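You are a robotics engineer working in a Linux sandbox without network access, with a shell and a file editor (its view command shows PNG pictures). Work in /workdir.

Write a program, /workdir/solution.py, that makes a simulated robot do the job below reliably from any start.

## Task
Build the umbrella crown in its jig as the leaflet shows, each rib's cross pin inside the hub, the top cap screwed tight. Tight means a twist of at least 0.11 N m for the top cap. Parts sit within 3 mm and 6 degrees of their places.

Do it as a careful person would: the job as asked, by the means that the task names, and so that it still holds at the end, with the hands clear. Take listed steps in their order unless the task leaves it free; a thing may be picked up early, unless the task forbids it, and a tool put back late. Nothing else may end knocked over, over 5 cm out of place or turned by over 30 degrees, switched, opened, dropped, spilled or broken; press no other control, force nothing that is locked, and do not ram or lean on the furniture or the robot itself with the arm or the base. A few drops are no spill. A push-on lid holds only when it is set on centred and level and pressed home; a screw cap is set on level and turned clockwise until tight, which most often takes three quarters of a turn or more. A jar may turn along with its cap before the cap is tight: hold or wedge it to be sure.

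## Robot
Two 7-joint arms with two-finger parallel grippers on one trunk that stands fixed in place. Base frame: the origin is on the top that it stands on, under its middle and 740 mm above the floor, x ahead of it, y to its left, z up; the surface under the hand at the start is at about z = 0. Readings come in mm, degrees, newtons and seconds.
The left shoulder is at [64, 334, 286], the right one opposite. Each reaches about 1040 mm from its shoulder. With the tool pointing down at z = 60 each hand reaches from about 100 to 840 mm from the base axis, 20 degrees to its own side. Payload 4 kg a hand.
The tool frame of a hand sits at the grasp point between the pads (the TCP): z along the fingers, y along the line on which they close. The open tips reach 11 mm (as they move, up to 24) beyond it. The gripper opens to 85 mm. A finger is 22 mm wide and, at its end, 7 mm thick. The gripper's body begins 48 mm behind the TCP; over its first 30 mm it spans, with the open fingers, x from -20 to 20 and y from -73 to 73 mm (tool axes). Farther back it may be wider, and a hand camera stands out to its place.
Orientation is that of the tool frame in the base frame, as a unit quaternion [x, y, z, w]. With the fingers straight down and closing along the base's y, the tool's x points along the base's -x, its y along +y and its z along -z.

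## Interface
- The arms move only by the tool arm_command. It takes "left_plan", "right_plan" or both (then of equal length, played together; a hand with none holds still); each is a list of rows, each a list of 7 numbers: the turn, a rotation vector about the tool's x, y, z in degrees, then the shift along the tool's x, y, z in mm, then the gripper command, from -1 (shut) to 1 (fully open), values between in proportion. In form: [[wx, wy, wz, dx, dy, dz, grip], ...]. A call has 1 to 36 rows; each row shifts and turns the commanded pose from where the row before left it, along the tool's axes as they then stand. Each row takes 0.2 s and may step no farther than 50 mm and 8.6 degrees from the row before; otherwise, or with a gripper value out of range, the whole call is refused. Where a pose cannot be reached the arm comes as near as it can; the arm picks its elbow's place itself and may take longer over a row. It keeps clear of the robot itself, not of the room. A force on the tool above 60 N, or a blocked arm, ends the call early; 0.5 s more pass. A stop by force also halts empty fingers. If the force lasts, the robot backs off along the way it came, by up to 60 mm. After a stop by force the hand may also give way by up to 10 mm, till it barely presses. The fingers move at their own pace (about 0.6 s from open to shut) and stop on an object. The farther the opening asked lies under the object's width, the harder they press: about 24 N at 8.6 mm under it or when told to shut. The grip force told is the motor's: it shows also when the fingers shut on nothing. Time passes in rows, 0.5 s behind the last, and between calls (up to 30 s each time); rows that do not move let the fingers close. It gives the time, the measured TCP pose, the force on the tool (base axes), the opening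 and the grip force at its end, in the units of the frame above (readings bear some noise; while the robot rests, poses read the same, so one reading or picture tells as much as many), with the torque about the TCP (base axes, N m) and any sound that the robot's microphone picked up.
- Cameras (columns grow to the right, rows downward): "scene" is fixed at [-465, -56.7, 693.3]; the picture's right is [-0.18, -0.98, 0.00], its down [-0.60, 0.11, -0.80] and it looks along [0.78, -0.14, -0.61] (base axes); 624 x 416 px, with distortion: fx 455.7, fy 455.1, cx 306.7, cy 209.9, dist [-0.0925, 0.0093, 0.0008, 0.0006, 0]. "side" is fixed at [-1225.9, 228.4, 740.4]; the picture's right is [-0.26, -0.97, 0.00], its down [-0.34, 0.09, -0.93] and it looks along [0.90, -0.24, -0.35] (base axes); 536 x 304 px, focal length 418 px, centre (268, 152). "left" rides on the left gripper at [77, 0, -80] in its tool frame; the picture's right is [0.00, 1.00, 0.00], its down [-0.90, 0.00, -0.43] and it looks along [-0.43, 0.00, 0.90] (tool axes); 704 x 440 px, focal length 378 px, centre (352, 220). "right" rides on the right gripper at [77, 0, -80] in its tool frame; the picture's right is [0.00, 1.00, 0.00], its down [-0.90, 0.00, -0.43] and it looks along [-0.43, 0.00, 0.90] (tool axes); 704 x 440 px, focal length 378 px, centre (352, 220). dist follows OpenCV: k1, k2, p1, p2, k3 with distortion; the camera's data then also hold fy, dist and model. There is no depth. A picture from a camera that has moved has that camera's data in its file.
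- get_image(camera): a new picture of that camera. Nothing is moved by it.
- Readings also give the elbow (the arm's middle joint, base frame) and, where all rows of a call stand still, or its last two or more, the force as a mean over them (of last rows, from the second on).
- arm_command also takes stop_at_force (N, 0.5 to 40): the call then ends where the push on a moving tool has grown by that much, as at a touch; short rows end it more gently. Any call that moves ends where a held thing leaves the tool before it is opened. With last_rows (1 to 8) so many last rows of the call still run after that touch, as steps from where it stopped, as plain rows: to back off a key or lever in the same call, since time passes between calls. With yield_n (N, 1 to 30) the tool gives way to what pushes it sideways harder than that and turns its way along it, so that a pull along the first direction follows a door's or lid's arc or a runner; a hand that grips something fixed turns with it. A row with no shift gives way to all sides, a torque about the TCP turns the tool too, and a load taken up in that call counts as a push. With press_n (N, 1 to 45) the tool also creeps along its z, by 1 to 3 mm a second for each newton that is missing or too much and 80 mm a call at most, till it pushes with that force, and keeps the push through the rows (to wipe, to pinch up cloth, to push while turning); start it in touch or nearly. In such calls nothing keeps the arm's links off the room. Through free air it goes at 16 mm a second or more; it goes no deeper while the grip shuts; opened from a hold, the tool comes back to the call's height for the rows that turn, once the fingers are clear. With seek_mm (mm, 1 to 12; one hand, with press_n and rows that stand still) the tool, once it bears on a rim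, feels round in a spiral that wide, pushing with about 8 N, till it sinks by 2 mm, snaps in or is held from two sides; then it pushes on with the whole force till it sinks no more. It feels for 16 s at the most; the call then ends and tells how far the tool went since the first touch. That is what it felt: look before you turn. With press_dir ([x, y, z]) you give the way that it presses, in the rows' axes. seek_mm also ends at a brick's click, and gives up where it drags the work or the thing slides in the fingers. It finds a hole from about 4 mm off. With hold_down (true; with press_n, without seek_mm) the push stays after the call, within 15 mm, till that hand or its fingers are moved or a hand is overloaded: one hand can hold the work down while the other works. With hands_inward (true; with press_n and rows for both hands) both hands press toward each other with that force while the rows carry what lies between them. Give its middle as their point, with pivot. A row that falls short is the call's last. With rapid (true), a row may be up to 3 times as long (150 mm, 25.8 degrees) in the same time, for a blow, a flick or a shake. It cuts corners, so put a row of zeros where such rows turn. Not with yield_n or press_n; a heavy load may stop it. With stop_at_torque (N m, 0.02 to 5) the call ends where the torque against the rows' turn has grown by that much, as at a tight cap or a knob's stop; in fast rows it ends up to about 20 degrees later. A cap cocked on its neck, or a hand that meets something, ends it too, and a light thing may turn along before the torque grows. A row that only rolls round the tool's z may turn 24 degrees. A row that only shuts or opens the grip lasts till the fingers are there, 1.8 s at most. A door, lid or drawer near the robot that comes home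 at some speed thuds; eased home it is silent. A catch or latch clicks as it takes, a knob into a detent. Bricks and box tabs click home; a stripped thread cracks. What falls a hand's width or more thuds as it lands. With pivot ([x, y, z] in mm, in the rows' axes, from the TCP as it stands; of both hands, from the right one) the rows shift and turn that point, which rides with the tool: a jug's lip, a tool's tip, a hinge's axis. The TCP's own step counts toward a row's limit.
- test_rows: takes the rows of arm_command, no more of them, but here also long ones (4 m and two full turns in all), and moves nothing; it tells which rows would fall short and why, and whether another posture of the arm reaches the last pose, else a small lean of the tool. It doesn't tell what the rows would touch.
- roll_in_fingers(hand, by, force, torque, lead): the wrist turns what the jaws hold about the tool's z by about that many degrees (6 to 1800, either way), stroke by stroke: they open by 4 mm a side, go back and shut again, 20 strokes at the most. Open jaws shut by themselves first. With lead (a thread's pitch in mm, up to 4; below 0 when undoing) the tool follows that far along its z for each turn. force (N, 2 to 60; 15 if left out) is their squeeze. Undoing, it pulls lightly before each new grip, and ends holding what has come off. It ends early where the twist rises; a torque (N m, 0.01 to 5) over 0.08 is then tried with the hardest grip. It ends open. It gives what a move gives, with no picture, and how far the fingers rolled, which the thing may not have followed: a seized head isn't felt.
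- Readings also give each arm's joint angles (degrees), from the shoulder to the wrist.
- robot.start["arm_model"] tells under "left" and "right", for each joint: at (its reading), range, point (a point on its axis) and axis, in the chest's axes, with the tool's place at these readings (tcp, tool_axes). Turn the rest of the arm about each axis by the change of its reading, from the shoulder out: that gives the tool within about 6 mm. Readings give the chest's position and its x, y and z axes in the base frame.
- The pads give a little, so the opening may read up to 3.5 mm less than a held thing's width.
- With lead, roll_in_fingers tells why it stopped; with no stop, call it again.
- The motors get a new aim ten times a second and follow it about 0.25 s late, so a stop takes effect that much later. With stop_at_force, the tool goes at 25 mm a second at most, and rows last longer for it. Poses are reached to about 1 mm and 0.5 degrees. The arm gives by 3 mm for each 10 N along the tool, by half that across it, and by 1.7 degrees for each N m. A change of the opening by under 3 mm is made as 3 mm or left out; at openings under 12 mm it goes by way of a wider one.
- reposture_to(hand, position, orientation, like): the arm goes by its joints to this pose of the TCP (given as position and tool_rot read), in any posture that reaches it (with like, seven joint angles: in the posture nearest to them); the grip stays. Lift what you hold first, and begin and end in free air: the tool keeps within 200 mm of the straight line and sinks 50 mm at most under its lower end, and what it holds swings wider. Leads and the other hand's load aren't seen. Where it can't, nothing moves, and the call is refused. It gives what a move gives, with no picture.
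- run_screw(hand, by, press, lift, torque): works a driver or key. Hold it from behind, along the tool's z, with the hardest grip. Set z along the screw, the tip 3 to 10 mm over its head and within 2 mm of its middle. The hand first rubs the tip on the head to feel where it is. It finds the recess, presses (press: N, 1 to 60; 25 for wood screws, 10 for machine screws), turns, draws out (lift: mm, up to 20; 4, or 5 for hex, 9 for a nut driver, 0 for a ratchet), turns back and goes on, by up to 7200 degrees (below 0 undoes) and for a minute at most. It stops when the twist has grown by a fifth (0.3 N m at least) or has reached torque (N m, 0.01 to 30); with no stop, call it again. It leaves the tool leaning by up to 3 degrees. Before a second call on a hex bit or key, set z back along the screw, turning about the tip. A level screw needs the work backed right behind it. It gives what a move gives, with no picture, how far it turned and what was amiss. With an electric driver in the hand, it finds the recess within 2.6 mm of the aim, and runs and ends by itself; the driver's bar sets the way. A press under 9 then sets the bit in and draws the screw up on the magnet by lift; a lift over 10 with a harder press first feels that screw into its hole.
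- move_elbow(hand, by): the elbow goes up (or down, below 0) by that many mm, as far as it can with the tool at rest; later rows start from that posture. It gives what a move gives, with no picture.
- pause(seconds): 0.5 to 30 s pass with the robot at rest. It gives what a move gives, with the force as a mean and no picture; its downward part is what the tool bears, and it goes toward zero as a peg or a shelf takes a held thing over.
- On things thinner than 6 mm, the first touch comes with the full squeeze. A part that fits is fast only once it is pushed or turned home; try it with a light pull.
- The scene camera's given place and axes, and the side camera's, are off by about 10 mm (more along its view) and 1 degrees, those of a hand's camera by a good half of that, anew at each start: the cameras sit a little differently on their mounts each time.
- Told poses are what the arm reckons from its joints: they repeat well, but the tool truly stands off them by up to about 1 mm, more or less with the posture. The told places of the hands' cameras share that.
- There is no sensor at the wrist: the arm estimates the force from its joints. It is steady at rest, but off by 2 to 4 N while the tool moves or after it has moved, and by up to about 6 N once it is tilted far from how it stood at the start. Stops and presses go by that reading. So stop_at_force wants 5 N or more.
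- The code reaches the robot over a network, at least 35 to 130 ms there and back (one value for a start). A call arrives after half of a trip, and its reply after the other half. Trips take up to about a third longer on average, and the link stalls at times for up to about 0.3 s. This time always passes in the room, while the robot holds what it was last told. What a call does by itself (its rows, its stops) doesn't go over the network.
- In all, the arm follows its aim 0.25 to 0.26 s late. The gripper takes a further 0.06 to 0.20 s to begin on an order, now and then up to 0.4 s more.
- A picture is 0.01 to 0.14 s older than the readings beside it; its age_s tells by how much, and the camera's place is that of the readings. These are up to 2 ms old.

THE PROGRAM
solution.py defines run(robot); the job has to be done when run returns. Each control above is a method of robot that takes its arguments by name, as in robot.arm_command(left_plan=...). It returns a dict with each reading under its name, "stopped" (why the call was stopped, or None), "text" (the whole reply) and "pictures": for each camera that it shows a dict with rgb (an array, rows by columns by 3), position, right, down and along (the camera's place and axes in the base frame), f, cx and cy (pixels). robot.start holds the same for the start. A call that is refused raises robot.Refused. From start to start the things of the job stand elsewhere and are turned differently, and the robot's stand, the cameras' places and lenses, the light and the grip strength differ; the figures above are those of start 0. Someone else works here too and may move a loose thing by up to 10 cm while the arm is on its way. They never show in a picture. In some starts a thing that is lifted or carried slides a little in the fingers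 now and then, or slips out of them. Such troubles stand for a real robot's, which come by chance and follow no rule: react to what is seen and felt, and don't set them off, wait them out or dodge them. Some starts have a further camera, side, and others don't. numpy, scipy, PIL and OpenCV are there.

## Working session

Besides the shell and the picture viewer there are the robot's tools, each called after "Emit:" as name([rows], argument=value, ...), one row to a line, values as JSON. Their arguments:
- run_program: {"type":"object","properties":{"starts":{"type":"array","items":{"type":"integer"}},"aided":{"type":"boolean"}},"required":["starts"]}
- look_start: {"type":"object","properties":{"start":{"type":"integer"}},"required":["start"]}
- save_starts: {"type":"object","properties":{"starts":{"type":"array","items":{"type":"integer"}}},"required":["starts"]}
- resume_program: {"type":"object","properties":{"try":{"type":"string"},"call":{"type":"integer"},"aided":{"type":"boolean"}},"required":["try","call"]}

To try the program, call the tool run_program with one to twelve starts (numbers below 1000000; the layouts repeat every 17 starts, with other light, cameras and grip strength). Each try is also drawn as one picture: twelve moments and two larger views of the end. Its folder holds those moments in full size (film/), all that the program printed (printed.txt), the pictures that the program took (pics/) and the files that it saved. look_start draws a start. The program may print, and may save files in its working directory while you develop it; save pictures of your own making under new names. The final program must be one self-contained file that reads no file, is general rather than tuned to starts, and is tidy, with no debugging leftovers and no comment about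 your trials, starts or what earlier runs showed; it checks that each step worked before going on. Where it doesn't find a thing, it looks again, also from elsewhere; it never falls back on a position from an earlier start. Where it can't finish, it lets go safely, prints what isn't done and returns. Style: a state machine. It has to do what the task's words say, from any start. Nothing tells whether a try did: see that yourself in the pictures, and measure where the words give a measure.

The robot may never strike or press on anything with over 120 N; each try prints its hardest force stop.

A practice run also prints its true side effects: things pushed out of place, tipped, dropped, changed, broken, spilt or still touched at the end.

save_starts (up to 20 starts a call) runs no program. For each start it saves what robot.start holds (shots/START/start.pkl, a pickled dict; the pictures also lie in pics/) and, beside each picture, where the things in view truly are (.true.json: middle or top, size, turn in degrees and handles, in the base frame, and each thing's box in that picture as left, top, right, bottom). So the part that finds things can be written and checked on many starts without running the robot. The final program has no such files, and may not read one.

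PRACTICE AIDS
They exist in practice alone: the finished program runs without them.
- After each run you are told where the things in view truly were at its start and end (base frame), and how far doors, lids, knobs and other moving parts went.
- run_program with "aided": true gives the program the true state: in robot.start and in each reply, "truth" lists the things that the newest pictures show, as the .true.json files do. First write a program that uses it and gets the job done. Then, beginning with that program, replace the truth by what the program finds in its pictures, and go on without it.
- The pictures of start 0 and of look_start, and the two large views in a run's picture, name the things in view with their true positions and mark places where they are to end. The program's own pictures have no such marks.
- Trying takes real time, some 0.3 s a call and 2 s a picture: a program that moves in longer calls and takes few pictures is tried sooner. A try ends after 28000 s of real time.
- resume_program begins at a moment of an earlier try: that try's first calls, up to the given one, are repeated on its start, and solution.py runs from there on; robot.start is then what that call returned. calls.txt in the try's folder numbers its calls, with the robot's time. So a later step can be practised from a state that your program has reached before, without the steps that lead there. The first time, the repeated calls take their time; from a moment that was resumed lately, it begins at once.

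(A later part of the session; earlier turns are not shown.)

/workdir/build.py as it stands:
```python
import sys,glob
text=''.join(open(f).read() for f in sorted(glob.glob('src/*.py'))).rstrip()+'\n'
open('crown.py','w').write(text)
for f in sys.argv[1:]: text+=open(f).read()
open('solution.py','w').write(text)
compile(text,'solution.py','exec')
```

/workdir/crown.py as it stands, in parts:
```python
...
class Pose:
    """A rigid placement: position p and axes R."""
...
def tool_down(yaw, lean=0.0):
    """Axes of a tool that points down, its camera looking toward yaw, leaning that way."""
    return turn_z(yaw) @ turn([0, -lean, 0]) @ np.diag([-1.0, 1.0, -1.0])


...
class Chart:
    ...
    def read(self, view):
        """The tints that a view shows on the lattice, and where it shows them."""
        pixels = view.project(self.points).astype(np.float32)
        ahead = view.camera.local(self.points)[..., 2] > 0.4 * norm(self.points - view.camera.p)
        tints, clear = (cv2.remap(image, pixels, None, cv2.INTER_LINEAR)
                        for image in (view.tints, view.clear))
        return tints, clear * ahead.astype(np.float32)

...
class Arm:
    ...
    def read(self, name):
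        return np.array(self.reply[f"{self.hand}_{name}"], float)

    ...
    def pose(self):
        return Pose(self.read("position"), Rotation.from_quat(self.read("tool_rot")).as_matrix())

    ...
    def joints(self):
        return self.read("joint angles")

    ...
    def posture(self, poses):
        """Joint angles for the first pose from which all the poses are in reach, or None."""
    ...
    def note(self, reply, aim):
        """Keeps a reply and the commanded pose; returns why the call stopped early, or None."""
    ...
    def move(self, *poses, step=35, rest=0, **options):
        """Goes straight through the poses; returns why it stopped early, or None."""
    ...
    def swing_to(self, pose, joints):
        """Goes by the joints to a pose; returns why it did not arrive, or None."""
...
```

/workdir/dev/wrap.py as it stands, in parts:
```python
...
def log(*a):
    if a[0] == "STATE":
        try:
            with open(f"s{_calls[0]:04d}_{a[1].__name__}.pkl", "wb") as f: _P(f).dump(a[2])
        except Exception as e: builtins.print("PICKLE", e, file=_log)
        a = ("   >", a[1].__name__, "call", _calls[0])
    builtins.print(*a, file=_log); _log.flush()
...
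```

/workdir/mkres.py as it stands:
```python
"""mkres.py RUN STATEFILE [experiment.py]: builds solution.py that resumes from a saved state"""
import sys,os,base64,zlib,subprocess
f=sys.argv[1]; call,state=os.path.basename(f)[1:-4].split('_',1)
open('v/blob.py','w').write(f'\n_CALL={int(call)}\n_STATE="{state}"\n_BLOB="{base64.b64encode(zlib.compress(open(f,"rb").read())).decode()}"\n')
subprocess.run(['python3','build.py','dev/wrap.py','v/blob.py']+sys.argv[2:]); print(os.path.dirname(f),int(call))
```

Emit:
resume_program(try="018_start12", call=337)

```text
start 12: the program ran to its end; ended at 781 s after 27 calls; force stops 0; side effects: none; picture: runs/019_start12/film.png
truly, at the start (base frame, mm): umbrella shaft middle [359.0, 249.0, 65.0], turned -111.0 degrees; black runner middle [293.0, 235.0, 16.0], turned 69.0 degrees; buffer spring middle [260.0, 304.0, 10.0], turned -104.0 degrees; slotted hub middle [235.0, 1.0, 10.0], turned 34.0 degrees; brass lock plate middle [438.0, 238.0, 5.0], turned -68.0 degrees; red washer middle [88.0, 87.0, 3.0], turned 7.0 degrees; umbrella rib middle [280.0, -87.0, 15.0], turned -19.0 degrees; umbrella rib middle [270.0, -115.0, 15.0], turned -21.0 degrees; umbrella rib middle [260.0, -143.0, 15.0], turned -20.0 degrees; umbrella rib middle [250.0, -171.0, 15.0], turned -18.0 degrees; umbrella rib middle [239.0, -199.0, 15.0], turned -20.0 degrees; umbrella rib middle [229.0, -228.0, 15.0], turned -21.0 degrees; top cap middle [324.0, 423.0, 9.0], turned 124.0 degrees; shaft stand middle [359.0, 249.0, 13.0], turned -111.0 degrees; rib rest middle [251.0, -156.0, 6.0], turned -110.0 degrees; crown leaflet middle [604.0, 133.0, 133.0], turned -85.0 degrees
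truly, at the end (base frame, mm): umbrella shaft middle [330.0, 105.0, 71.0], turned -158.0 degrees; black runner middle [330.0, 105.0, 50.0], turned 58.0 degrees; buffer spring middle [330.0, 105.0, 76.0], turned -123.0 degrees; slotted hub middle [330.0, 105.0, 98.0], turned 25.0 degrees; brass lock plate middle [330.0, 105.0, 113.0], turned -102.0 degrees; red washer middle [331.0, 105.0, 121.0], turned -30.0 degrees; umbrella rib middle [385.0, 136.0, 106.0], turned 31.0 degrees; umbrella rib middle [331.0, 168.0, 106.0], turned 91.0 degrees; umbrella rib middle [329.0, 42.0, 106.0], turned -89.0 degrees; umbrella rib middle [384.0, 73.0, 106.0], turned -29.0 degrees; umbrella rib middle [276.0, 137.0, 106.0], turned 151.0 degrees; umbrella rib middle [275.0, 74.0, 106.0], turned -149.0 degrees; top cap middle [330.0, 105.0, 132.0], turned 40.0 degrees; shaft stand middle [359.0, 249.0, 13.0], turned -111.0 degrees; crown leaflet middle [604.0, 133.0, 133.0], turned -85.0 degrees; rib rest middle [251.0, -156.0, 6.0], turned -110.0 degrees
```

```bash
cd /workdir; cut -c1-900 runs/019_start12/log.txt | tail -60; cat runs/019_start12/printed.txt
```

```text
ROLL time: 714.5
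left_position: [330.9, 105.1, 155.7]
left_tool_rot: [0.737, 0.676, -0.007, -0.002]
left_ft_force: [-1.1, -0.9, 1.6]
left_mean force: [-1.28, -0.74, 1.63]
left_ft_torque: [0.1, -0.2, -0.2]
left_finger_gap: 40.9
left_finger_force: 0.0
left_joint angles: [-11.4, 54.4, -90.4, 115.0, 56.3, 75.6, 175.4]
left_elbow: [389.0, 408.9, 535.8]
right_position: [299.3, -117.6, 790.8]
right_tool_rot: [0.844, -0.358, 0.172, -0.36]
right_ft_force: [-2.3, -2.5, -0.7]
right_mean force: [-2.31, -2.58, -0.72]
right_ft_torque: [0.21, -0.17, 0.2]
right_finger_gap: 33.5
right_finger_force: 0.0
right_joint angles: [47.3, -2.0, 5.1, 21.9, 0.6, 113.1, -87.6]
right_elbow: [54.0, -344.0, 706.0]
chest position: [0.1, 0.1, 285.7]
chest axes: [[1.0, 0.0, 0.0], [0.0, 1.0, 0.0], [0.0, 0.0, 1.0]]
fingers rolled: 920.0
strokes: 6
   [v005] left [330.9 105.1 155.7]
   . l t777.0 aim [330.9 105.1 155.7] y-95 t1 err [0.9 1.5 1.1] F[-1.5 -0.2  0.4] g41.9 q[  1  27 -51 115  26  51  62] the twist at the wrist rose to the torque asked for fingers rolled: 553.0 | strokes: 6
ROLL time: 777.0
left_position: [331.8, 106.6, 156.8]
left_tool_rot: [-0.433, 0.901, 0.003, -0.004]
left_ft_force: [-1.5, -0.2, 0.4]
left_mean force: [-1.52, -0.2, 0.45]
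left_ft_torque: [0.08, -0.19, -0.26]
left_finger_gap: 41.9
left_finger_force: 0.0
left_joint angles: [1.0, 26.9, -51.4, 115.1, 26.5, 51.0, 61.9]
left_elbow: [246.0, 335.0, 662.9]
right_position: [299.3, -117.6, 790.8]
right_tool_rot: [0.844, -0.358, 0.172, -0.36]
right_ft_force: [-2.3, -2.9, -0.9]
right_mean force: [-2.48, -2.81, -0.88]
right_ft_torque: [0.29, -0.13, 0.24]
right_finger_gap: 33.5
right_finger_force: 0.0
right_joint angles: [47.2, -2.0, 5.0, 21.9, 0.6, 113.1, -87.6]
right_elbow: [54.0, -344.0, 706.0]
chest position: [0.1, 0.1, 285.7]
chest axes: [[1.0, 0.0, 0.0], [0.0, 1.0, 0.0], [0.0, 0.0, 1.0]]
fingers rolled: 553.0
strokes: 6
stopped: the twist at the wrist rose to the torque asked for
   [v006] left [331.8 106.6 156.8]
   > release call 359
   . l t778.0 aim [331.8 106.6 156.8] y51 t1 err [0. 0. 0.] F[-1.4 -0.2  0.4] g39.1 q[  1  27 -51 115  26  51  62]  
   . l t779.1 aim [331.8 106.6 175. ] y51 t1 err [ 0.1 -0.1  0.4] F[-1.1  0.2 -1.1] g39.1 q[ -1  25 -53 113  24  54  64]  
   > check call 361
   [v007] left [331.9 106.5 175.4]
CHECK cap [-1.23 -0.59  0.  ] 0.0 0.5155545738220214 125
   > choose call 362
   > finish call 362
   . l t780.6 aim [331.8 106.6 230. ] y51 t1 err [ 0.1 -0.5  0.2] F[-0.9  0.2 -1. ] g39.1 q[ -5  20 -57 108  18  63  70]  
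   [v008] left [331.9 106.1 230.2]
```

View /workdir/runs/019_start12/film.png

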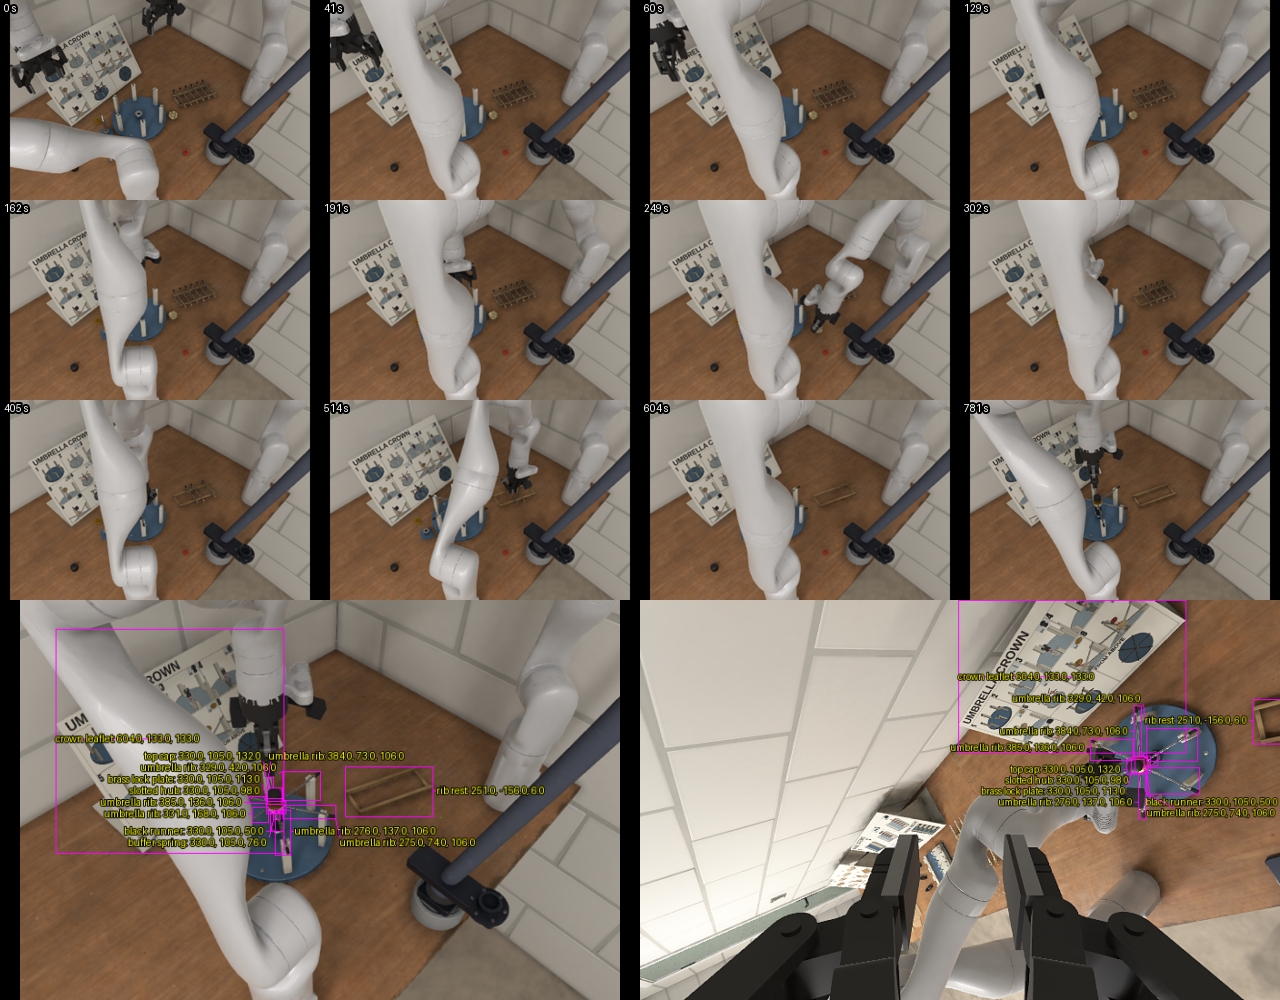

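```bash
cd /workdir && grep -v "^left_\|^right_\|^chest" runs/019_start12/log.txt | cut -c1-260 | head -40; cat runs/019_start12/calls.txt | tail -28; ls runs/019_start12
```

```text
   > choose call 337
STEP cap 0
PLAN left [328.04 421.02  27.81] 165.0 0.00011459665253710227 44 [-19.  13.   0. 130.   0.  36.  34.] 33.780952380952385
   > approach call 337
   . r t627.6 aim [329.75 103.83 340.  ] y150 t0 err [-0.45 -0.33  0.  ] F[-0.7 -1.3 -0.9] g33.5 q[ 58  28   1  64   0  88 -88]  
   . r t630.3 aim [ 299.21 -118.25  790.54] y133 t47 err [0.29 0.45 0.56] F[-2.6 -2.2 -0.8] g33.5 q[ 47  -2   5  22   1 113 -88]  
   . l t634.6 aim [328.04 421.02 340.  ] y165 t0 err [ 0.06 -0.12  0.3 ] F[-0.3  0.   0.4] g27.3 q[-11  -4   7 104   1  80  33]  
   . l t636.8 aim [328.04 421.02 132.  ] y165 t0 err [-0.74 -0.22 -0.1 ] F[-1.6 -0.4  0.8] g44.3 q[-13  13   7 131  -2  36  37]  
   [v000] left [327.3 420.8 131.9]
REFIND [([325.5, 422.6, 0.0], 0.0, 0.51)]
PLAN left [325.48 422.57  27.81] 165.0 0.00011459665253710227 44 [-19.  13.   0. 131.   0.  36.  34.] 33.780952380952385
   . l t638.8 aim [325.48 422.57  62.  ] y165 t0 err [-0.38  0.03 -0.2 ] F[-0.8 -1.1  0.5] g44.3 q[-16  25   5 136  -6  19  40]  
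   [v001] left [325.1 422.6  61.8]
NEAR [ 0.3  -0.26  0.  ] 0.0 0.45940270767211916
   > grasp call 344
   . l t639.9 aim [325.79 422.31  46.  ] y165 t0 err [ 0.11 -0.11  0.1 ] F[-1.4 -0.5  1.3] g44.3 q[-16  28   4 137  -6  16  41]  
   . l t641.4 aim [325.79 422.31  27.81] y165 t0 err [-0.29 -0.81  0.29] F[-0.5  0.6  1.2] g44.3 q[-17  31   3 137  -7  12  41]  
   . l t642.8 aim [325.79 422.31  27.81] y165 t0 err [ 0.21 -0.31  0.49] F[-0.6  0.4  0.5] g27.3 q[-17  31   3 137  -7  12  41]  
   [v002] left [326.  422.   28.3]
GRIP 27.3 held [ 0.03  0.27 28.3 ] [ 0.19 -0.46  0.  ] 0.0 0.3379585865020752
   > carry call 348
PLACE [330.58 104.1  151.6 ] 105.2165319658506 [ 40.  14.   0. 113.   0.  53.  35.] 10.552444465893034
   . l t644.4 aim [325.79 422.31 196.3 ] y165 t0 err [-0.39 -0.11 -0.1 ] F[-1.6 -0.2 -0.3] g27.3 q[-12   5   7 124  -1  50  35]  
   . l t647.4 aim [330.58 104.1  196.3 ] y105 t0 err [ 0.22 -0.6   0.  ] F[-0.4 -0.1  0.3] g27.3 q[ 39  14  -1 113   1  52  34]  
   . l t648.3 aim [330.58 104.1  196.3 ] y105 t0 err [ 0.32 -0.2  -0.2 ] F[-0.3  0.   0.3] g27.3 q[ 39  14  -1 113   1  52  34]  
   > aim call 351
   [v003] left [330.9 103.9 196.1]
HOVER [0.16 0.03 0.  ] 0.3802598861694336 free (array([-2.21,  0.02,  3.67]), array([ 0.  ,  0.02, -0.  ]), 0.65)
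TARGET [ -0.09   0.3  130.  ] 0.6453792955054612 61
   > seat call 352
   . l t649.6 aim [330.56 104.27 163.3 ] y105 t0 err [ 0.34 -0.17 -0.  ] F[-0.7  0.6  2.1] g27.3 q[ 39  17  -1 116   1  47  34]  
   . l t651.1 aim [330.56 104.27 147.6 ] y105 t0 err [ 0.44 -0.57  7.7 ] F[-0.3  0.3  2.4] g27.3 q[ 39  18  -2 117   1  45  34] stopped in row 4 (left hand): the force on the tool changed by as much as was asked; the commanded pose now li 
SEAT cap [ 0.48 -0.51  3.7 ] stopped in row 4 (left hand): the force on the tool changed by as much as was asked; the commanded pose now lies on the row's line, as far along as the tool got
   [v004] left [331.  103.7 155.3]
   > tighten call 355
MARK
   . l t714.5 aim [330.56 104.27 155.3 ] y105 t0 err [0.34 0.83 0.4 ] F[-1.1 -0.9  1.6] g40.9 q[-11  54 -90 115  56  76 175]  fingers rolled: 920.0 | strokes: 6
ROLL time: 714.5
fingers rolled: 920.0
strokes: 6
337 626.0 s get_image
338 627.6 s arm_command
339 630.3 s reposture_to
340 634.6 s reposture_to
341 636.8 s arm_command
342 636.9 s get_image
343 638.8 s arm_command
344 638.8 s get_image
345 639.9 s arm_command
346 641.4 s arm_command
347 642.8 s arm_command
348 642.8 s get_image
349 644.4 s arm_command
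350 647.4 s reposture_to
351 648.3 s arm_command
352 648.4 s get_image
353 649.6 s arm_command
354 651.1 s arm_command
355 651.1 s get_image
356 714.5 s roll_in_fingers
357 714.5 s get_image
358 777.0 s roll_in_fingers
359 777.0 s get_image
360 778.0 s arm_command
361 779.1 s arm_command
362 779.2 s get_image
363 780.6 s arm_command
364 780.6 s get_image
calls.txt
film
film.png
log.txt
pics
printed.txt
s0337_approach.pkl
s0337_choose.pkl
s0344_grasp.pkl
s0348_carry.pkl
s0351_aim.pkl
s0352_seat.pkl
s0355_tighten.pkl
s0359_release.pkl
s0361_check.pkl
s0362_choose.pkl
s0362_finish.pkl
solution.py
v000.pkl
v001.pkl
v002.pkl
v003.pkl
v004.pkl
v005.pkl
v006.pkl
v007.pkl
v008.pkl
```

```bash
cd /workdir && cat > dev/exp.py <<'E'

def experiment(job, robot):
    state = job.choose
    while state != job.tighten:
        state = state()
    arm = job.arm
    def truth():
        r = robot.get_image(camera=arm.hand)
        t = r.get("truth") or []
        log("TRUTH", [(x["name"][-6:], x["centre"], x["yaw"]) for x in t if x["name"][-3:] in ("cap", "her", "hub", "aft", "ate")])
    truth()
    centre = arm.aim
    def back(q7):
        d = q7 - arm.joints[6]
        target = Pose(centre.p, tool_down(arm.pose.yaw + 180 - d))
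        q = arm.posture([target]); q[6] = q7
        arm.swing_to(target, q); arm.move(target, rest=1)
    def roll(by, torque):
        r = robot.roll_in_fingers(hand=arm.hand, by=by, force=15, torque=torque, lead=1.0)
        arm.note(r, arm.aim); arm.aim = arm.pose; arm.grip = arm.gap / 42.5 - 1
        log("ROLL", by, torque, {k: v for k, v in r.items() if not k.startswith(("left", "right", "chest", "text", "truth", "pictures"))}, arm.read("ft_torque"))
        truth()
        return r["stopped"]
    why = roll(100, 0.15)
    for i in range(12):
        back(-100)
        why = roll(200, 0.15)
        if why: break
    for tq in (0.15, 0.2, 0.3, 0.45, 0.7):
        back(-60)
        roll(120, tq)
E
python3 mkres.py runs/018_start12/s0337_choose.pkl dev/exp.py
```

```text
runs/018_start12 337
```

Emit:
resume_program(try="018_start12", call=337, aided=true)

```text
start 12: the program ran to its end; ended at 908 s after 73 calls; force stops 0; side effects: cr cap is still touched; picture: runs/020_start12/film.png
truly, at the start (base frame, mm): umbrella shaft middle [359.0, 249.0, 65.0], turned -111.0 degrees; black runner middle [293.0, 235.0, 16.0], turned 69.0 degrees; buffer spring middle [260.0, 304.0, 10.0], turned -104.0 degrees; slotted hub middle [235.0, 1.0, 10.0], turned 34.0 degrees; brass lock plate middle [438.0, 238.0, 5.0], turned -68.0 degrees; red washer middle [88.0, 87.0, 3.0], turned 7.0 degrees; umbrella rib middle [280.0, -87.0, 15.0], turned -19.0 degrees; umbrella rib middle [270.0, -115.0, 15.0], turned -21.0 degrees; umbrella rib middle [260.0, -143.0, 15.0], turned -20.0 degrees; umbrella rib middle [250.0, -171.0, 15.0], turned -18.0 degrees; umbrella rib middle [239.0, -199.0, 15.0], turned -20.0 degrees; umbrella rib middle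 [229.0, -228.0, 15.0], turned -21.0 degrees; top cap middle [324.0, 423.0, 9.0], turned 124.0 degrees; shaft stand middle [359.0, 249.0, 13.0], turned -111.0 degrees; rib rest middle [251.0, -156.0, 6.0], turned -110.0 degrees; crown leaflet middle [604.0, 133.0, 133.0], turned -85.0 degrees
truly, at the end (base frame, mm): black runner middle [330.0, 105.0, 50.0], turned 58.0 degrees; buffer spring middle [330.0, 105.0, 76.0], turned -122.0 degrees; slotted hub middle [330.0, 105.0, 98.0], turned 28.0 degrees; brass lock plate middle [330.0, 105.0, 113.0], turned -99.0 degrees; umbrella rib middle [385.0, 136.0, 106.0], turned 30.0 degrees; umbrella rib middle [330.0, 168.0, 106.0], turned 90.0 degrees; umbrella rib middle [329.0, 41.0, 106.0], turned -90.0 degrees; umbrella rib middle [385.0, 73.0, 106.0], turned -30.0 degrees; umbrella rib middle [275.0, 137.0, 106.0], turned 150.0 degrees; umbrella rib middle [275.0, 74.0, 106.0], turned -150.0 degrees; top cap middle [330.0, 105.0, 132.0], turned 7.0 degrees; shaft stand middle [359.0, 249.0, 13.0], turned -111.0 degrees; crown leaflet middle [604.0, 133.0, 133.0], turned -85.0 degrees; rib rest middle [251.0, -156.0, 6.0], turned -110.0 degrees
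```

```bash
cd /workdir; sed -n '/^SEAT/,$p' runs/020_start12/log.txt | cut -c1-330
```

```text
SEAT cap [ 0.45 -0.39  3.9 ] stopped in row 4 (left hand): the force on the tool changed by as much as was asked; the commanded pose now lies on the row's line, as far along as the tool got
   [v004] left [331.1 103.9 155.1]
TRUTH [(' shaft', [330.0, 105.0, 71.0], -150.0), ('ed hub', [330.0, 106.0, 98.0], 29.0), (' plate', [330.0, 106.0, 113.0], -99.0), ('washer', [330.0, 106.0, 120.0], -23.0), ('op cap', [330.0, 106.0, 136.0], 63.0)]
   . l t658.8 aim [330.73 104.2  155.1 ] y105 t0 err [-0.43  1.2  -0.2 ] F[-1.9  0.1  0.9] g41.2 q[ 12  22 -35 116  17  47 118]  fingers rolled: 100.0 | strokes: 2
ROLL 100 0.15 {'stopped': None, 'time': 658.8, 'fingers rolled': 100.0, 'strokes': 2} [-0.04 -0.35 -0.17]
TRUTH [(' shaft', [330.0, 105.0, 71.0], -155.0), ('ed hub', [330.0, 105.0, 98.0], 26.0), (' plate', [330.0, 106.0, 113.0], -102.0), ('washer', [330.0, 106.0, 120.0], -27.0), ('op cap', [330.0, 105.0, 136.0], -36.0)]
   . l t669.9 aim [330.73 104.2  155.1 ] y-137 t0 err [ 0.47 -0.3  -0.2 ] F[-2.   0.8  0.3] g41.2 q[ 33  18  -8 116   3  46 -86]  
   . l t670.8 aim [330.73 104.2  155.1 ] y-137 t0 err [ 0.47 -0.2  -0.2 ] F[-1.9  0.9  0.4] g41.2 q[ 33  18  -8 116   3  46 -86]  
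   . l t680.6 aim [330.73 104.2  155.1 ] y-137 t0 err [-0.43  0.9  -0.6 ] F[-0.7  0.2  0.7] g41.2 q[  1  27 -52 116  28  50  88]  fingers rolled: 200.0 | strokes: 2
ROLL 200 0.15 {'stopped': None, 'time': 680.6, 'fingers rolled': 200.0, 'strokes': 2} [-0.08 -0.21 -0.14]
TRUTH [(' shaft', [330.0, 105.0, 71.0], -158.0), ('ed hub', [330.0, 105.0, 98.0], 25.0), (' plate', [330.0, 105.0, 113.0], -102.0), ('washer', [330.0, 105.0, 120.0], -27.0), ('op cap', [330.0, 105.0, 135.0], 126.0)]
   . l t689.9 aim [330.73 104.2  155.1 ] y-148 t0 err [-0.23 -0.3  -0.1 ] F[-1.9 -0.7  0. ] g41.2 q[ 26  19 -18 116   8  46 -80]  
   . l t690.8 aim [330.73 104.2  155.1 ] y-148 t0 err [-0.23 -0.2  -0.2 ] F[-1.9 -0.8  0. ] g41.2 q[ 26  19 -18 116   8  46 -80]  
   . l t700.5 aim [330.73 104.2  155.1 ] y-148 t0 err [-0.13  0.7  -0.6 ] F[-1.5  0.   0.1] g41.5 q[ -3  30 -59 116  32  53  95]  fingers rolled: 200.0 | strokes: 2
ROLL 200 0.15 {'stopped': None, 'time': 700.5, 'fingers rolled': 200.0, 'strokes': 2} [ 0.03 -0.19 -0.32]
TRUTH [(' shaft', [330.0, 105.0, 71.0], -158.0), ('ed hub', [330.0, 105.0, 98.0], 25.0), (' plate', [330.0, 105.0, 113.0], -102.0), ('washer', [330.0, 105.0, 120.0], -27.0), ('op cap', [330.0, 105.0, 135.0], -72.0)]
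   . l t710.0 aim [330.73 104.2  155.1 ] y-153 t0 err [-0.43 -0.2   0.5 ] F[-0.5  0.7  0.3] g41.5 q[ 23  19 -21 116  10  46 -76]  
   . l t711.0 aim [330.73 104.2  155.1 ] y-153 t0 err [-0.43 -0.2   0.4 ] F[-0.6  0.6  0.2] g41.5 q[ 23  20 -21 116  10  46 -76]  
   . l t720.7 aim [330.73 104.2  155.1 ] y-153 t0 err [-0.43  1.1   0.  ] F[-1.  -0.9  1. ] g41.5 q[ -4  31 -62 116  35  54  98]  fingers rolled: 200.0 | strokes: 2
ROLL 200 0.15 {'stopped': None, 'time': 720.7, 'fingers rolled': 200.0, 'strokes': 2} [ 0.15 -0.1  -0.12]
TRUTH [(' shaft', [330.0, 105.0, 71.0], -158.0), ('ed hub', [330.0, 105.0, 98.0], 25.0), (' plate', [330.0, 105.0, 113.0], -102.0), ('washer', [330.0, 105.0, 121.0], -27.0), ('op cap', [330.0, 105.0, 134.0], 89.0)]
   . l t730.2 aim [330.73 104.2  155.1 ] y-156 t0 err [ 0.27  0.3  -0.3 ] F[-0.8 -0.7  0.9] g41.5 q[ 20  20 -25 116  12  46 -76]  
   . l t731.2 aim [330.73 104.2  155.1 ] y-156 t0 err [ 0.27  0.4  -0.3 ] F[-0.7 -0.6  0.9] g41.5 q[ 20  20 -25 116  12  46 -76]  
   . l t740.9 aim [330.73 104.2  155.1 ] y-156 t0 err [-0.93  1.2  -0.5 ] F[-1.6 -1.   0.1] g41.2 q[ -5  33 -64 116  37  55  98]  fingers rolled: 200.0 | strokes: 2
ROLL 200 0.15 {'stopped': None, 'time': 740.9, 'fingers rolled': 200.0, 'strokes': 2} [ 0.2  -0.17 -0.2 ]
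TRUTH [(' shaft', [330.0, 105.0, 71.0], -158.0), ('ed hub', [330.0, 105.0, 98.0], 25.0), (' plate', [330.0, 105.0, 113.0], -102.0), ('washer', [330.0, 105.0, 121.0], -27.0), ('op cap', [330.0, 105.0, 134.0], -104.0)]
   . l t750.4 aim [330.73 104.2  155.1 ] y-158 t0 err [ 0.17 -0.    0.1 ] F[-1.4  0.  -0.2] g41.2 q[ 20  20 -25 116  12  46 -74]  
   . l t751.3 aim [330.73 104.2  155.1 ] y-158 t0 err [ 0.17 -0.    0.1 ] F[-1.3  0.1 -0.3] g41.2 q[ 20  20 -25 116  12  46 -74]  
   . l t761.0 aim [330.73 104.2  155.1 ] y-158 t0 err [-0.13  1.2  -0.1 ] F[-1.  -0.2  0.2] g41.5 q[ -5  33 -64 116  37  55 100]  fingers rolled: 200.0 | strokes: 2
ROLL 200 0.15 {'stopped': None, 'time': 761.0, 'fingers rolled': 200.0, 'strokes': 2} [ 0.16 -0.16 -0.08]
TRUTH [(' shaft', [330.0, 105.0, 71.0], -157.0), ('ed hub', [330.0, 105.0, 98.0], 26.0), (' plate', [330.0, 105.0, 113.0], -101.0), ('washer', [330.0, 105.0, 121.0], -26.0), ('op cap', [330.0, 105.0, 133.0], 67.0)]
   . l t770.6 aim [330.73 104.2  155.1 ] y-158 t0 err [ 0.07 -0.3  -0.2 ] F[-2.7 -0.5 -0.2] g41.5 q[ 20  20 -26 116  12  46 -74]  
   . l t771.5 aim [330.73 104.2  155.1 ] y-158 t0 err [ 0.07 -0.3  -0.1 ] F[-2.7 -0.5 -0.3] g41.5 q[ 20  20 -26 116  12  46 -74]  
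   . l t781.3 aim [330.73 104.2  155.1 ] y-158 t0 err [-0.03  1.3  -0.6 ] F[-0.5 -0.2  0.2] g41.5 q[ -5  33 -64 116  37  55 100]  fingers rolled: 200.0 | strokes: 2
ROLL 200 0.15 {'stopped': None, 'time': 781.3, 'fingers rolled': 200.0, 'strokes': 2} [ 0.09 -0.15 -0.17]
TRUTH [(' shaft', [330.0, 105.0, 71.0], -157.0), ('ed hub', [330.0, 105.0, 98.0], 25.0), (' plate', [330.0, 105.0, 113.0], -102.0), ('washer', [330.0, 105.0, 121.0], -27.0), ('op cap', [330.0, 105.0, 133.0], -125.0)]
   . l t790.8 aim [330.73 104.2  155.1 ] y-158 t0 err [-0.13 -0.   -0.4 ] F[-0.9 -0.2  1.3] g41.5 q[ 20  20 -26 116  12  46 -74]  
   . l t791.8 aim [330.73 104.2  155.1 ] y-158 t0 err [-0.03 -0.   -0.4 ] F[-0.9 -0.2  1.3] g41.5 q[ 20  20 -26 116  12  46 -74]  
   . l t801.5 aim [330.73 104.2  155.1 ] y-158 t0 err [-0.03  1.1  -0.5 ] F[-1.3 -0.5  0.2] g41.2 q[ -6  33 -65 116  37  55 100]  fingers rolled: 200.0 | strokes: 2
ROLL 200 0.15 {'stopped': None, 'time': 801.5, 'fingers rolled': 200.0, 'strokes': 2} [ 0.21 -0.17 -0.15]
TRUTH [(' shaft', [330.0, 105.0, 71.0], -156.0), ('ed hub', [330.0, 105.0, 98.0], 27.0), (' plate', [330.0, 105.0, 113.0], -99.0), ('washer', [330.0, 105.0, 121.0], -24.0), ('op cap', [330.0, 105.0, 132.0], 53.0)]
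   . l t811.0 aim [330.73 104.2  155.1 ] y-158 t0 err [-0.53 -0.3   0.1 ] F[-1.4 -0.4 -0.3] g41.2 q[ 20  20 -25 116  11  46 -74]  
   . l t812.0 aim [330.73 104.2  155.1 ] y-158 t0 err [-0.43 -0.3   0.  ] F[-1.4 -0.3 -0.4] g41.2 q[ 20  20 -25 116  11  46 -73]  
   . l t824.3 aim [330.73 104.2  155.1 ] y-158 t0 err [-0.53  0.3   1.9 ] F[-1.8 -0.4  0.2] g40.0 q[ 16  21 -31 116  15  47 -49] the twist at the wrist rose to the torque asked for fingers rolled: 28.0 | strokes: 2
ROLL 200 0.15 {'stopped': 'the twist at the wrist rose to the torque asked for', 'time': 824.3, 'fingers rolled': 28.0, 'strokes': 2} [ 0.22 -0.19 -0.17]
TRUTH [(' shaft', [330.0, 105.0, 71.0], -158.0), ('ed hub', [330.0, 105.0, 98.0], 25.0), (' plate', [330.0, 105.0, 113.0], -101.0), ('washer', [330.0, 105.0, 121.0], -26.0), ('op cap', [330.0, 105.0, 132.0], 39.0)]
   . l t826.0 aim [330.73 104.2  155.1 ] y-175 t0 err [ 0.07 -0.3   0.3 ] F[-2.8  0.6  0.2] g40.0 q[ 31  19 -12 116   5  46 -50]  
   . l t826.9 aim [330.73 104.2  155.1 ] y-175 t0 err [ 0.17 -0.2   0.2 ] F[-2.8  0.6  0.2] g40.0 q[ 30  19 -12 116   5  46 -50]  
   . l t838.9 aim [330.73 104.2  155.1 ] y-175 t0 err [0.17 0.1  2.  ] F[-1.2  0.1 -0.1] g41.2 q[ 28  19 -15 116   7  46 -36] the twist at the wrist rose to the torque asked for fingers rolled: 9.0 | strokes: 2
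ROLL 120 0.15 {'stopped': 'the twist at the wrist rose to the torque asked for', 'time': 838.9, 'fingers rolled': 9.0, 'strokes': 2} [ 0.04 -0.22 -0.31]
TRUTH [(' shaft', [330.0, 105.0, 71.0], -158.0), ('ed hub', [330.0, 105.0, 98.0], 25.0), (' plate', [330.0, 105.0, 113.0], -101.0), ('washer', [330.0, 105.0, 121.0], -26.0), ('op cap', [330.0, 105.0, 132.0], 34.0)]
   . l t840.6 aim [330.73 104.2  155.1 ] y-167 t0 err [-0.33 -0.1   0.1 ] F[-0.8  0.1  0.5] g41.2 q[ 35  18  -5 117   2  46 -55]  
   . l t841.6 aim [330.73 104.2  155.1 ] y-167 t0 err [-0.23 -0.1   0.1 ] F[-0.8  0.2  0.5] g41.2 q[ 35  18  -5 117   2  46 -55]  
   . l t853.5 aim [330.73 104.2  155.1 ] y-167 t0 err [-0.73  0.2   1.5 ] F[-2.  -0.2 -0.2] g40.9 q[ 33  18  -9 116   4  46 -41] the twist at the wrist rose to the torque asked for fingers rolled: 9.0 | strokes: 2
ROLL 120 0.2 {'stopped': 'the twist at the wrist rose to the torque asked for', 'time': 853.5, 'fingers rolled': 9.0, 'strokes': 2} [ 0.24 -0.35 -0.19]
TRUTH [(' shaft', [330.0, 105.0, 71.0], -158.0), ('ed hub', [330.0, 105.0, 98.0], 25.0), (' plate', [330.0, 105.0, 113.0], -101.0), ('washer', [330.0, 105.0, 121.0], -26.0), ('op cap', [330.0, 105.0, 132.0], 26.0)]
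   . l t855.1 aim [330.73 104.2  155.1 ] y-164 t0 err [0.07 0.1  0.  ] F[-2.1  0.1  0.5] g40.9 q[ 38  18  -1 117   0  45 -56]  
   . l t856.0 aim [330.73 104.2  155.1 ] y-164 t0 err [0.07 0.3  0.1 ] F[-2.1  0.2  0.6] g40.9 q[ 38  18  -2 117   0  45 -56]  
   . l t868.6 aim [330.73 104.2  155.1 ] y-164 t0 err [-0.13  0.6   1.8 ] F[-0.5 -0.2  0.2] g40.3 q[ 34  18  -7 117   3  46 -33] the twist at the wrist rose to the torque asked for fingers rolled: 18.0 | strokes: 2
ROLL 120 0.3 {'stopped': 'the twist at the wrist rose to the torque asked for', 'time': 868.6, 'fingers rolled': 18.0, 'strokes': 2} [ 0.08 -0.15 -0.11]
TRUTH [(' shaft', [330.0, 105.0, 71.0], -157.0), ('ed hub', [330.0, 105.0, 98.0], 26.0), (' plate', [330.0, 105.0, 113.0], -100.0), ('washer', [330.0, 105.0, 120.0], -25.0), ('op cap', [330.0, 105.0, 132.0], 19.0)]
   . l t870.7 aim [330.73 104.2  155.1 ] y-163 t0 err [-0.23 -0.    0.1 ] F[-1.1  0.4  1.2] g40.3 q[ 38  18  -2 117   0  45 -57]  
   . l t871.6 aim [330.73 104.2  155.1 ] y-163 t0 err [-0.23 -0.1   0.  ] F[-1.2  0.4  1.2] g40.3 q[ 38  18  -2 117   0  45 -57]  
   . l t887.5 aim [330.73 104.2  155.1 ] y-163 t0 err [-0.03  0.7   4.8 ] F[-1.7 -0.9  0.8] g40.9 q[ 31  18 -10 116   5  46 -22] the twist at the wrist rose to the torque asked for fingers rolled: 52.0 | strokes: 2
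ROLL 120 0.45 {'stopped': 'the twist at the wrist rose to the torque asked for', 'time': 887.5, 'fingers rolled': 52.0, 'strokes': 2} [ 0.14 -0.16 -0.14]
TRUTH [(' shaft', [330.0, 105.0, 71.0], -156.0), ('ed hub', [330.0, 105.0, 98.0], 27.0), (' plate', [330.0, 105.0, 113.0], -99.0), ('washer', [330.0, 105.0, 120.0], -25.0), ('op cap', [330.0, 105.0, 132.0], 8.0)]
   . l t890.1 aim [330.73 104.2  155.1 ] y-164 t0 err [ 0.27 -0.    0.3 ] F[-0.6 -0.5  1.5] g40.9 q[ 38  18  -2 117   1  45 -56]  
   . l t891.0 aim [330.73 104.2  155.1 ] y-164 t0 err [0.27 0.1  0.2 ] F[-0.6 -0.5  1.4] g40.9 q[ 38  18  -2 117   1  45 -56]  
   . l t908.4 aim [330.73 104.2  155.1 ] y-164 t0 err [0.87 1.1  9.7 ] F[-0.6 -0.3  0.2] g0.0 q[ 35  17  -6 116   2  47 -43] the grip shut on nothing fingers rolled: 40.0 | strokes: 1
ROLL 120 0.7 {'stopped': 'the grip shut on nothing', 'time': 908.4, 'fingers rolled': 40.0, 'strokes': 1} [-0.04 -0.15 -0.17]
TRUTH [(' shaft', [330.0, 105.0, 71.0], -156.0), ('ed hub', [330.0, 105.0, 98.0], 28.0), (' plate', [330.0, 105.0, 113.0], -99.0), ('washer', [330.0, 105.0, 120.0], -24.0), ('op cap', [330.0, 105.0, 132.0], 7.0)]
```

```bash
cd /workdir
for f in $(grep -l "held thing left" runs/*/log.txt); do echo == $f; grep -n "held thing left" $f | cut -d: -f1 | while read n; do sed -n "$((n-7)),${n}p" $f | grep -v "^   \[v\|^   > \|PLACE" | cut -c1-125; echo --; done; done; ls runs
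```

```text
== runs/015_start6/log.txt
   . l t168.9 aim [413.8  380.34  50.45] y-105 t0 err [-0.1  -0.14 -0.25] F[-0.7  0.9  0. ] g42.0 q[ -8  32   1 123  -1  26 -
   . l t170.1 aim [413.8  380.34  50.45] y-105 t0 err [-0.   -0.14  0.05] F[-1.   1.1  0.2] g25.6 q[ -8  32   1 123  -1  26 -
GRIP 25.6 held [ 0.04  0.29 50.5 ] [-0.32  0.1   0.  ] 0.0 0.5687910593772421
   . l t171.7 aim [413.8  380.34  80.45] y-105 t0 err [-0.3  -0.04 -0.35] F[ 0.6  0.7 -1. ] g25.6 q[ -8  28   1 121  -1  31 -
   . l t173.5 aim [413.58 380.17 222.55] y-105 t0 err [-0.18 -0.37  0.75] F[-0.6  1.3  0.6] g25.6 q[ -7  12   2 109   0  58 -
   . l t175.4 aim [296.05 136.19 222.55] y-150 t0 err [ 91.35 122.41   0.65] F[0.2 1.  1. ] g0.0 q[ 13  10   0 113   0  58 -6
--
   . l t170.1 aim [413.8  380.34  50.45] y-105 t0 err [-0.   -0.14  0.05] F[-1.   1.1  0.2] g25.6 q[ -8  32   1 123  -1  26 -
GRIP 25.6 held [ 0.04  0.29 50.5 ] [-0.32  0.1   0.  ] 0.0 0.5687910593772421
   . l t171.7 aim [413.8  380.34  80.45] y-105 t0 err [-0.3  -0.04 -0.35] F[ 0.6  0.7 -1. ] g25.6 q[ -8  28   1 121  -1  31 -
   . l t173.5 aim [413.58 380.17 222.55] y-105 t0 err [-0.18 -0.37  0.75] F[-0.6  1.3  0.6] g25.6 q[ -7  12   2 109   0  58 -
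   . l t175.4 aim [296.05 136.19 222.55] y-150 t0 err [ 91.35 122.41   0.65] F[0.2 1.  1. ] g0.0 q[ 13  10   0 113   0  58 -6
   SWING FAILED [296.05 136.19 222.55] [ 39.   6.   0. 117.  -0.  57. -69.] stopped (left hand): the held thing left the tool
--
  File "solution.py", line 1327, in run
    state = state()
  File "solution.py", line 1272, in carry
    self.travel(plan.tool.shifted((entry - step.seat + 12) * UP + aside), plan.joints)
    ~~~~~~~~~~~^^^^^^^^^^^^^^^^^^^^^^^^^^^^^^^^^^^^^^^^^^^^^^^^^^^^^^^^^^^^^^^^^^^^^^^
  File "solution.py", line 1085, in travel
    raise Trouble(f"the {arm.hand} arm stopped: {why}")
<run_path>.Trouble: the left arm stopped: stopped (left hand): the held thing left the tool; the commanded pose is now the me
--
== runs/016_start6/log.txt
   . l t174.5 aim [414.62 380.32 222.75] y-105 t0 err [-1.02 -0.12 -0.05] F[0.4 0.7 0. ] g25.2 q[ -7  12   2 109  -1  58 -66]
   . l t177.3 aim [296.44 136.54 222.75] y-150 t0 err [-0.34  0.06  0.05] F[ 0.7  2.3 -0.4] g25.2 q[ 35   6  -4 117   0  57 -
   . l t178.6 aim [296.43 136.49 192.75] y-150 t0 err [ 0.37  0.11 -0.25] F[-0.3 -0.3  0.6] g25.2 q[ 35   9  -4 121   0  51 -
HOVER [-0.25 -0.74  0.  ] 0.08117887672090685 0.6201052716730063
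TIPHERE [  3.36   2.49 130.  ] 0.8107912085273049
   . l t179.7 aim [335.16 158.42 183.7 ] y-150 t0 err [-14.56  -7.92   9.2 ] F[-0.6 -1.   0.3] g0.0 q[ 32  10  -2 119   0  51
--
   . l t174.5 aim [414.62 380.32 222.75] y-105 t0 err [-1.02 -0.12 -0.05] F[0.4 0.7 0. ] g25.2 q[ -7  12   2 109  -1  58 -66]
   . l t177.3 aim [296.44 136.54 222.75] y-150 t0 err [-0.34  0.06  0.05] F[ 0.7  2.3 -0.4] g25.2 q[ 35   6  -4 117   0  57 -
   . l t178.6 aim [296.43 136.49 192.75] y-150 t0 err [ 0.37  0.11 -0.25] F[-0.3 -0.3  0.6] g25.2 q[ 35   9  -4 121   0  51 -
HOVER [-0.25 -0.74  0.  ] 0.08117887672090685 0.6201052716730063
TIPHERE [  3.36   2.49 130.  ] 0.8107912085273049
   . l t179.7 aim [335.16 158.42 183.7 ] y-150 t0 err [-14.56  -7.92   9.2 ] F[-0.6 -1.   0.3] g0.0 q[ 32  10  -2 119   0  51
TROUBLE the left arm stopped: stopped in row 3 (left hand): the held thing left the tool; the commanded pose is now the measu
--
== runs/017_start15/log.txt
   . l t165.0 aim [325.78 398.41  46.52] y-120 t0 err [-0.58  0.19  0.38] F[0.1 1.2 2.6] g42.0 q[-14  27   1 138  -1  15 -44]
   . l t166.3 aim [325.78 398.41  46.52] y-120 t0 err [-0.38  0.19  0.58] F[-0.1  1.1  2.3] g26.0 q[-14  27   1 138  -1  15 -
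GRIP 26.0 held [ 0.04  0.12 47.1 ] [0.06 0.12 0.  ] 0.0 0.6365161335902657
   . l t167.6 aim [325.78 398.41  76.52] y-120 t0 err [-0.78 -0.01  0.18] F[0.3 1.4 0.3] g26.0 q[-14  22   1 136  -1  22 -44]
   . l t169.5 aim [325.78 398.41 219.03] y-120 t0 err [-0.18  0.19  0.07] F[-0.7  0.7  1.2] g26.0 q[-13   2   2 122   0  56 -
   . l t172.0 aim [290.78 144.25 219.03] y-165 t0 err [33.12 62.75  0.67] F[-1.5  0.2  1.7] g0.0 q[ 19   4  -7 120   1  56 -5
--
   . l t166.3 aim [325.78 398.41  46.52] y-120 t0 err [-0.38  0.19  0.58] F[-0.1  1.1  2.3] g26.0 q[-14  27   1 138  -1  15 -
GRIP 26.0 held [ 0.04  0.12 47.1 ] [0.06 0.12 0.  ] 0.0 0.6365161335902657
   . l t167.6 aim [325.78 398.41  76.52] y-120 t0 err [-0.78 -0.01  0.18] F[0.3 1.4 0.3] g26.0 q[-14  22   1 136  -1  22 -44]
   . l t169.5 aim [325.78 398.41 219.03] y-120 t0 err [-0.18  0.19  0.07] F[-0.7  0.7  1.2] g26.0 q[-13   2   2 122   0  56 -
   . l t172.0 aim [290.78 144.25 219.03] y-165 t0 err [33.12 62.75  0.67] F[-1.5  0.2  1.7] g0.0 q[ 19   4  -7 120   1  56 -5
   SWING FAILED [290.78 144.25 219.03] [ 39.   5.   0. 119.   0.  56. -54.] stopped (left hand): the held thing left the tool
--
GRIP 26.0 held [ 0.04  0.12 47.1 ] [0.06 0.12 0.  ] 0.0 0.6365161335902657
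   . l t167.6 aim [325.78 398.41  76.52] y-120 t0 err [-0.78 -0.01  0.18] F[0.3 1.4 0.3] g26.0 q[-14  22   1 136  -1  22 -44]
   . l t169.5 aim [325.78 398.41 219.03] y-120 t0 err [-0.18  0.19  0.07] F[-0.7  0.7  1.2] g26.0 q[-13   2   2 122   0  56 -
   . l t172.0 aim [290.78 144.25 219.03] y-165 t0 err [33.12 62.75  0.67] F[-1.5  0.2  1.7] g0.0 q[ 19   4  -7 120   1  56 -5
   SWING FAILED [290.78 144.25 219.03] [ 39.   5.   0. 119.   0.  56. -54.] stopped (left hand): the held thing left the tool
TROUBLE the left arm stopped: stopped (left hand): the held thing left the tool; the commanded pose is now the measured one
--
== runs/018_start12/log.txt
   . l t467.8 aim [ 237.37 -167.53   44.5 ] y-18 t0 err [ 0.03 -0.47 -0.1 ] F[-1.  -0.6  2. ] g14.9 q[ 71  46   1  88  -1  45
   . l t468.9 aim [ 237.37 -167.53   35.34] y-18 t0 err [ 0.13 -0.17 -0.24] F[-1.4 -0.4  2.3] g14.9 q[ 71  47   1  88   0  44
   . l t470.1 aim [ 237.37 -167.53   35.34] y-18 t0 err [ 0.13 -0.27 -0.24] F[-1.3 -0.3  2.5] g3.7 q[ 71  47   1  88   0  44 
GRIP 3.7 held [-11.98  -0.49  23.12] [ 0.03 -0.67  0.  ] 0.10997369637737364 0.682957437633445
   . l t471.6 aim [ 237.37 -167.53  188.1 ] y-18 t0 err [ 0.33 -0.47 -2.6 ] F[-1.  -0.2  1.1] g0.0 q[ 71  35   1  80   0  65 
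--
   . l t468.9 aim [ 237.37 -167.53   35.34] y-18 t0 err [ 0.13 -0.17 -0.24] F[-1.4 -0.4  2.3] g14.9 q[ 71  47   1  88   0  44
   . l t470.1 aim [ 237.37 -167.53   35.34] y-18 t0 err [ 0.13 -0.27 -0.24] F[-1.3 -0.3  2.5] g3.7 q[ 71  47   1  88   0  44 
GRIP 3.7 held [-11.98  -0.49  23.12] [ 0.03 -0.67  0.  ] 0.10997369637737364 0.682957437633445
   . l t471.6 aim [ 237.37 -167.53  188.1 ] y-18 t0 err [ 0.33 -0.47 -2.6 ] F[-1.  -0.2  1.1] g0.0 q[ 71  35   1  80   0  65 
TROUBLE the left arm stopped: stopped in row 4 (left hand): the held thing left the tool; the commanded pose is now the measu
--
== runs/018_start23/log.txt
   . l t228.0 aim [355.57 338.76  31.27] y-75 t0 err [-0.27 -0.36 -0.07] F[-0.3 -0.9  0.2] g31.3 q[  -1   31    1  134   -3  
   . l t229.4 aim [355.57 338.76  31.27] y-75 t0 err [-0.27 -0.26 -0.07] F[-0.3 -0.9  0.3] g13.9 q[  -1   31    1  134   -3  
GRIP 13.9 held [ 0.44  1.35 31.2 ] [0.87 0.55 0.  ] 0.0 0.587472489005641
   . l t231.2 aim [355.57 338.76 199.2 ] y-75 t0 err [-0.07 -0.06  0.8 ] F[-0.2 -1.5  1.2] g13.9 q[   0    7    2  122    0  
   . l t233.2 aim [329.65 153.59 199.2 ] y-90 t0 err [16.05 41.11 -0.2 ] F[ 0.1  0.6 -0.7] g0.0 q[  26    9    1  118    0   
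--
   . l t229.4 aim [355.57 338.76  31.27] y-75 t0 err [-0.27 -0.26 -0.07] F[-0.3 -0.9  0.3] g13.9 q[  -1   31    1  134   -3  
GRIP 13.9 held [ 0.44  1.35 31.2 ] [0.87 0.55 0.  ] 0.0 0.587472489005641
   . l t231.2 aim [355.57 338.76 199.2 ] y-75 t0 err [-0.07 -0.06  0.8 ] F[-0.2 -1.5  1.2] g13.9 q[   0    7    2  122    0  
   . l t233.2 aim [329.65 153.59 199.2 ] y-90 t0 err [16.05 41.11 -0.2 ] F[ 0.1  0.6 -0.7] g0.0 q[  26    9    1  118    0   
   SWING FAILED [329.65 153.59 199.2 ] [  33.   10.    0.  117.    0.   53. -123.] stopped (left hand): the held thing left t
--
GRIP 13.9 held [ 0.44  1.35 31.2 ] [0.87 0.55 0.  ] 0.0 0.587472489005641
   . l t231.2 aim [355.57 338.76 199.2 ] y-75 t0 err [-0.07 -0.06  0.8 ] F[-0.2 -1.5  1.2] g13.9 q[   0    7    2  122    0  
   . l t233.2 aim [329.65 153.59 199.2 ] y-90 t0 err [16.05 41.11 -0.2 ] F[ 0.1  0.6 -0.7] g0.0 q[  26    9    1  118    0   
   SWING FAILED [329.65 153.59 199.2 ] [  33.   10.    0.  117.    0.   53. -123.] stopped (left hand): the held thing left t
TROUBLE the left arm stopped: stopped (left hand): the held thing left the tool; the commanded pose is now the measured one
--
002_start3
003_start3
004_start6
006_start6
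007_start6
008_start6
009_start0
009_start10
010_start108
010_start126
010_start144
010_start164
010_start18
010_start182
010_start200
010_start218
010_start36
010_start54
010_start72
010_start90
011_start6
012_start6
013_start6
014_start6
015_start6
016_start6
017_start14
017_start15
017_start23
018_start12
018_start13
018_start14
018_start23
019_start12
020_start12
```

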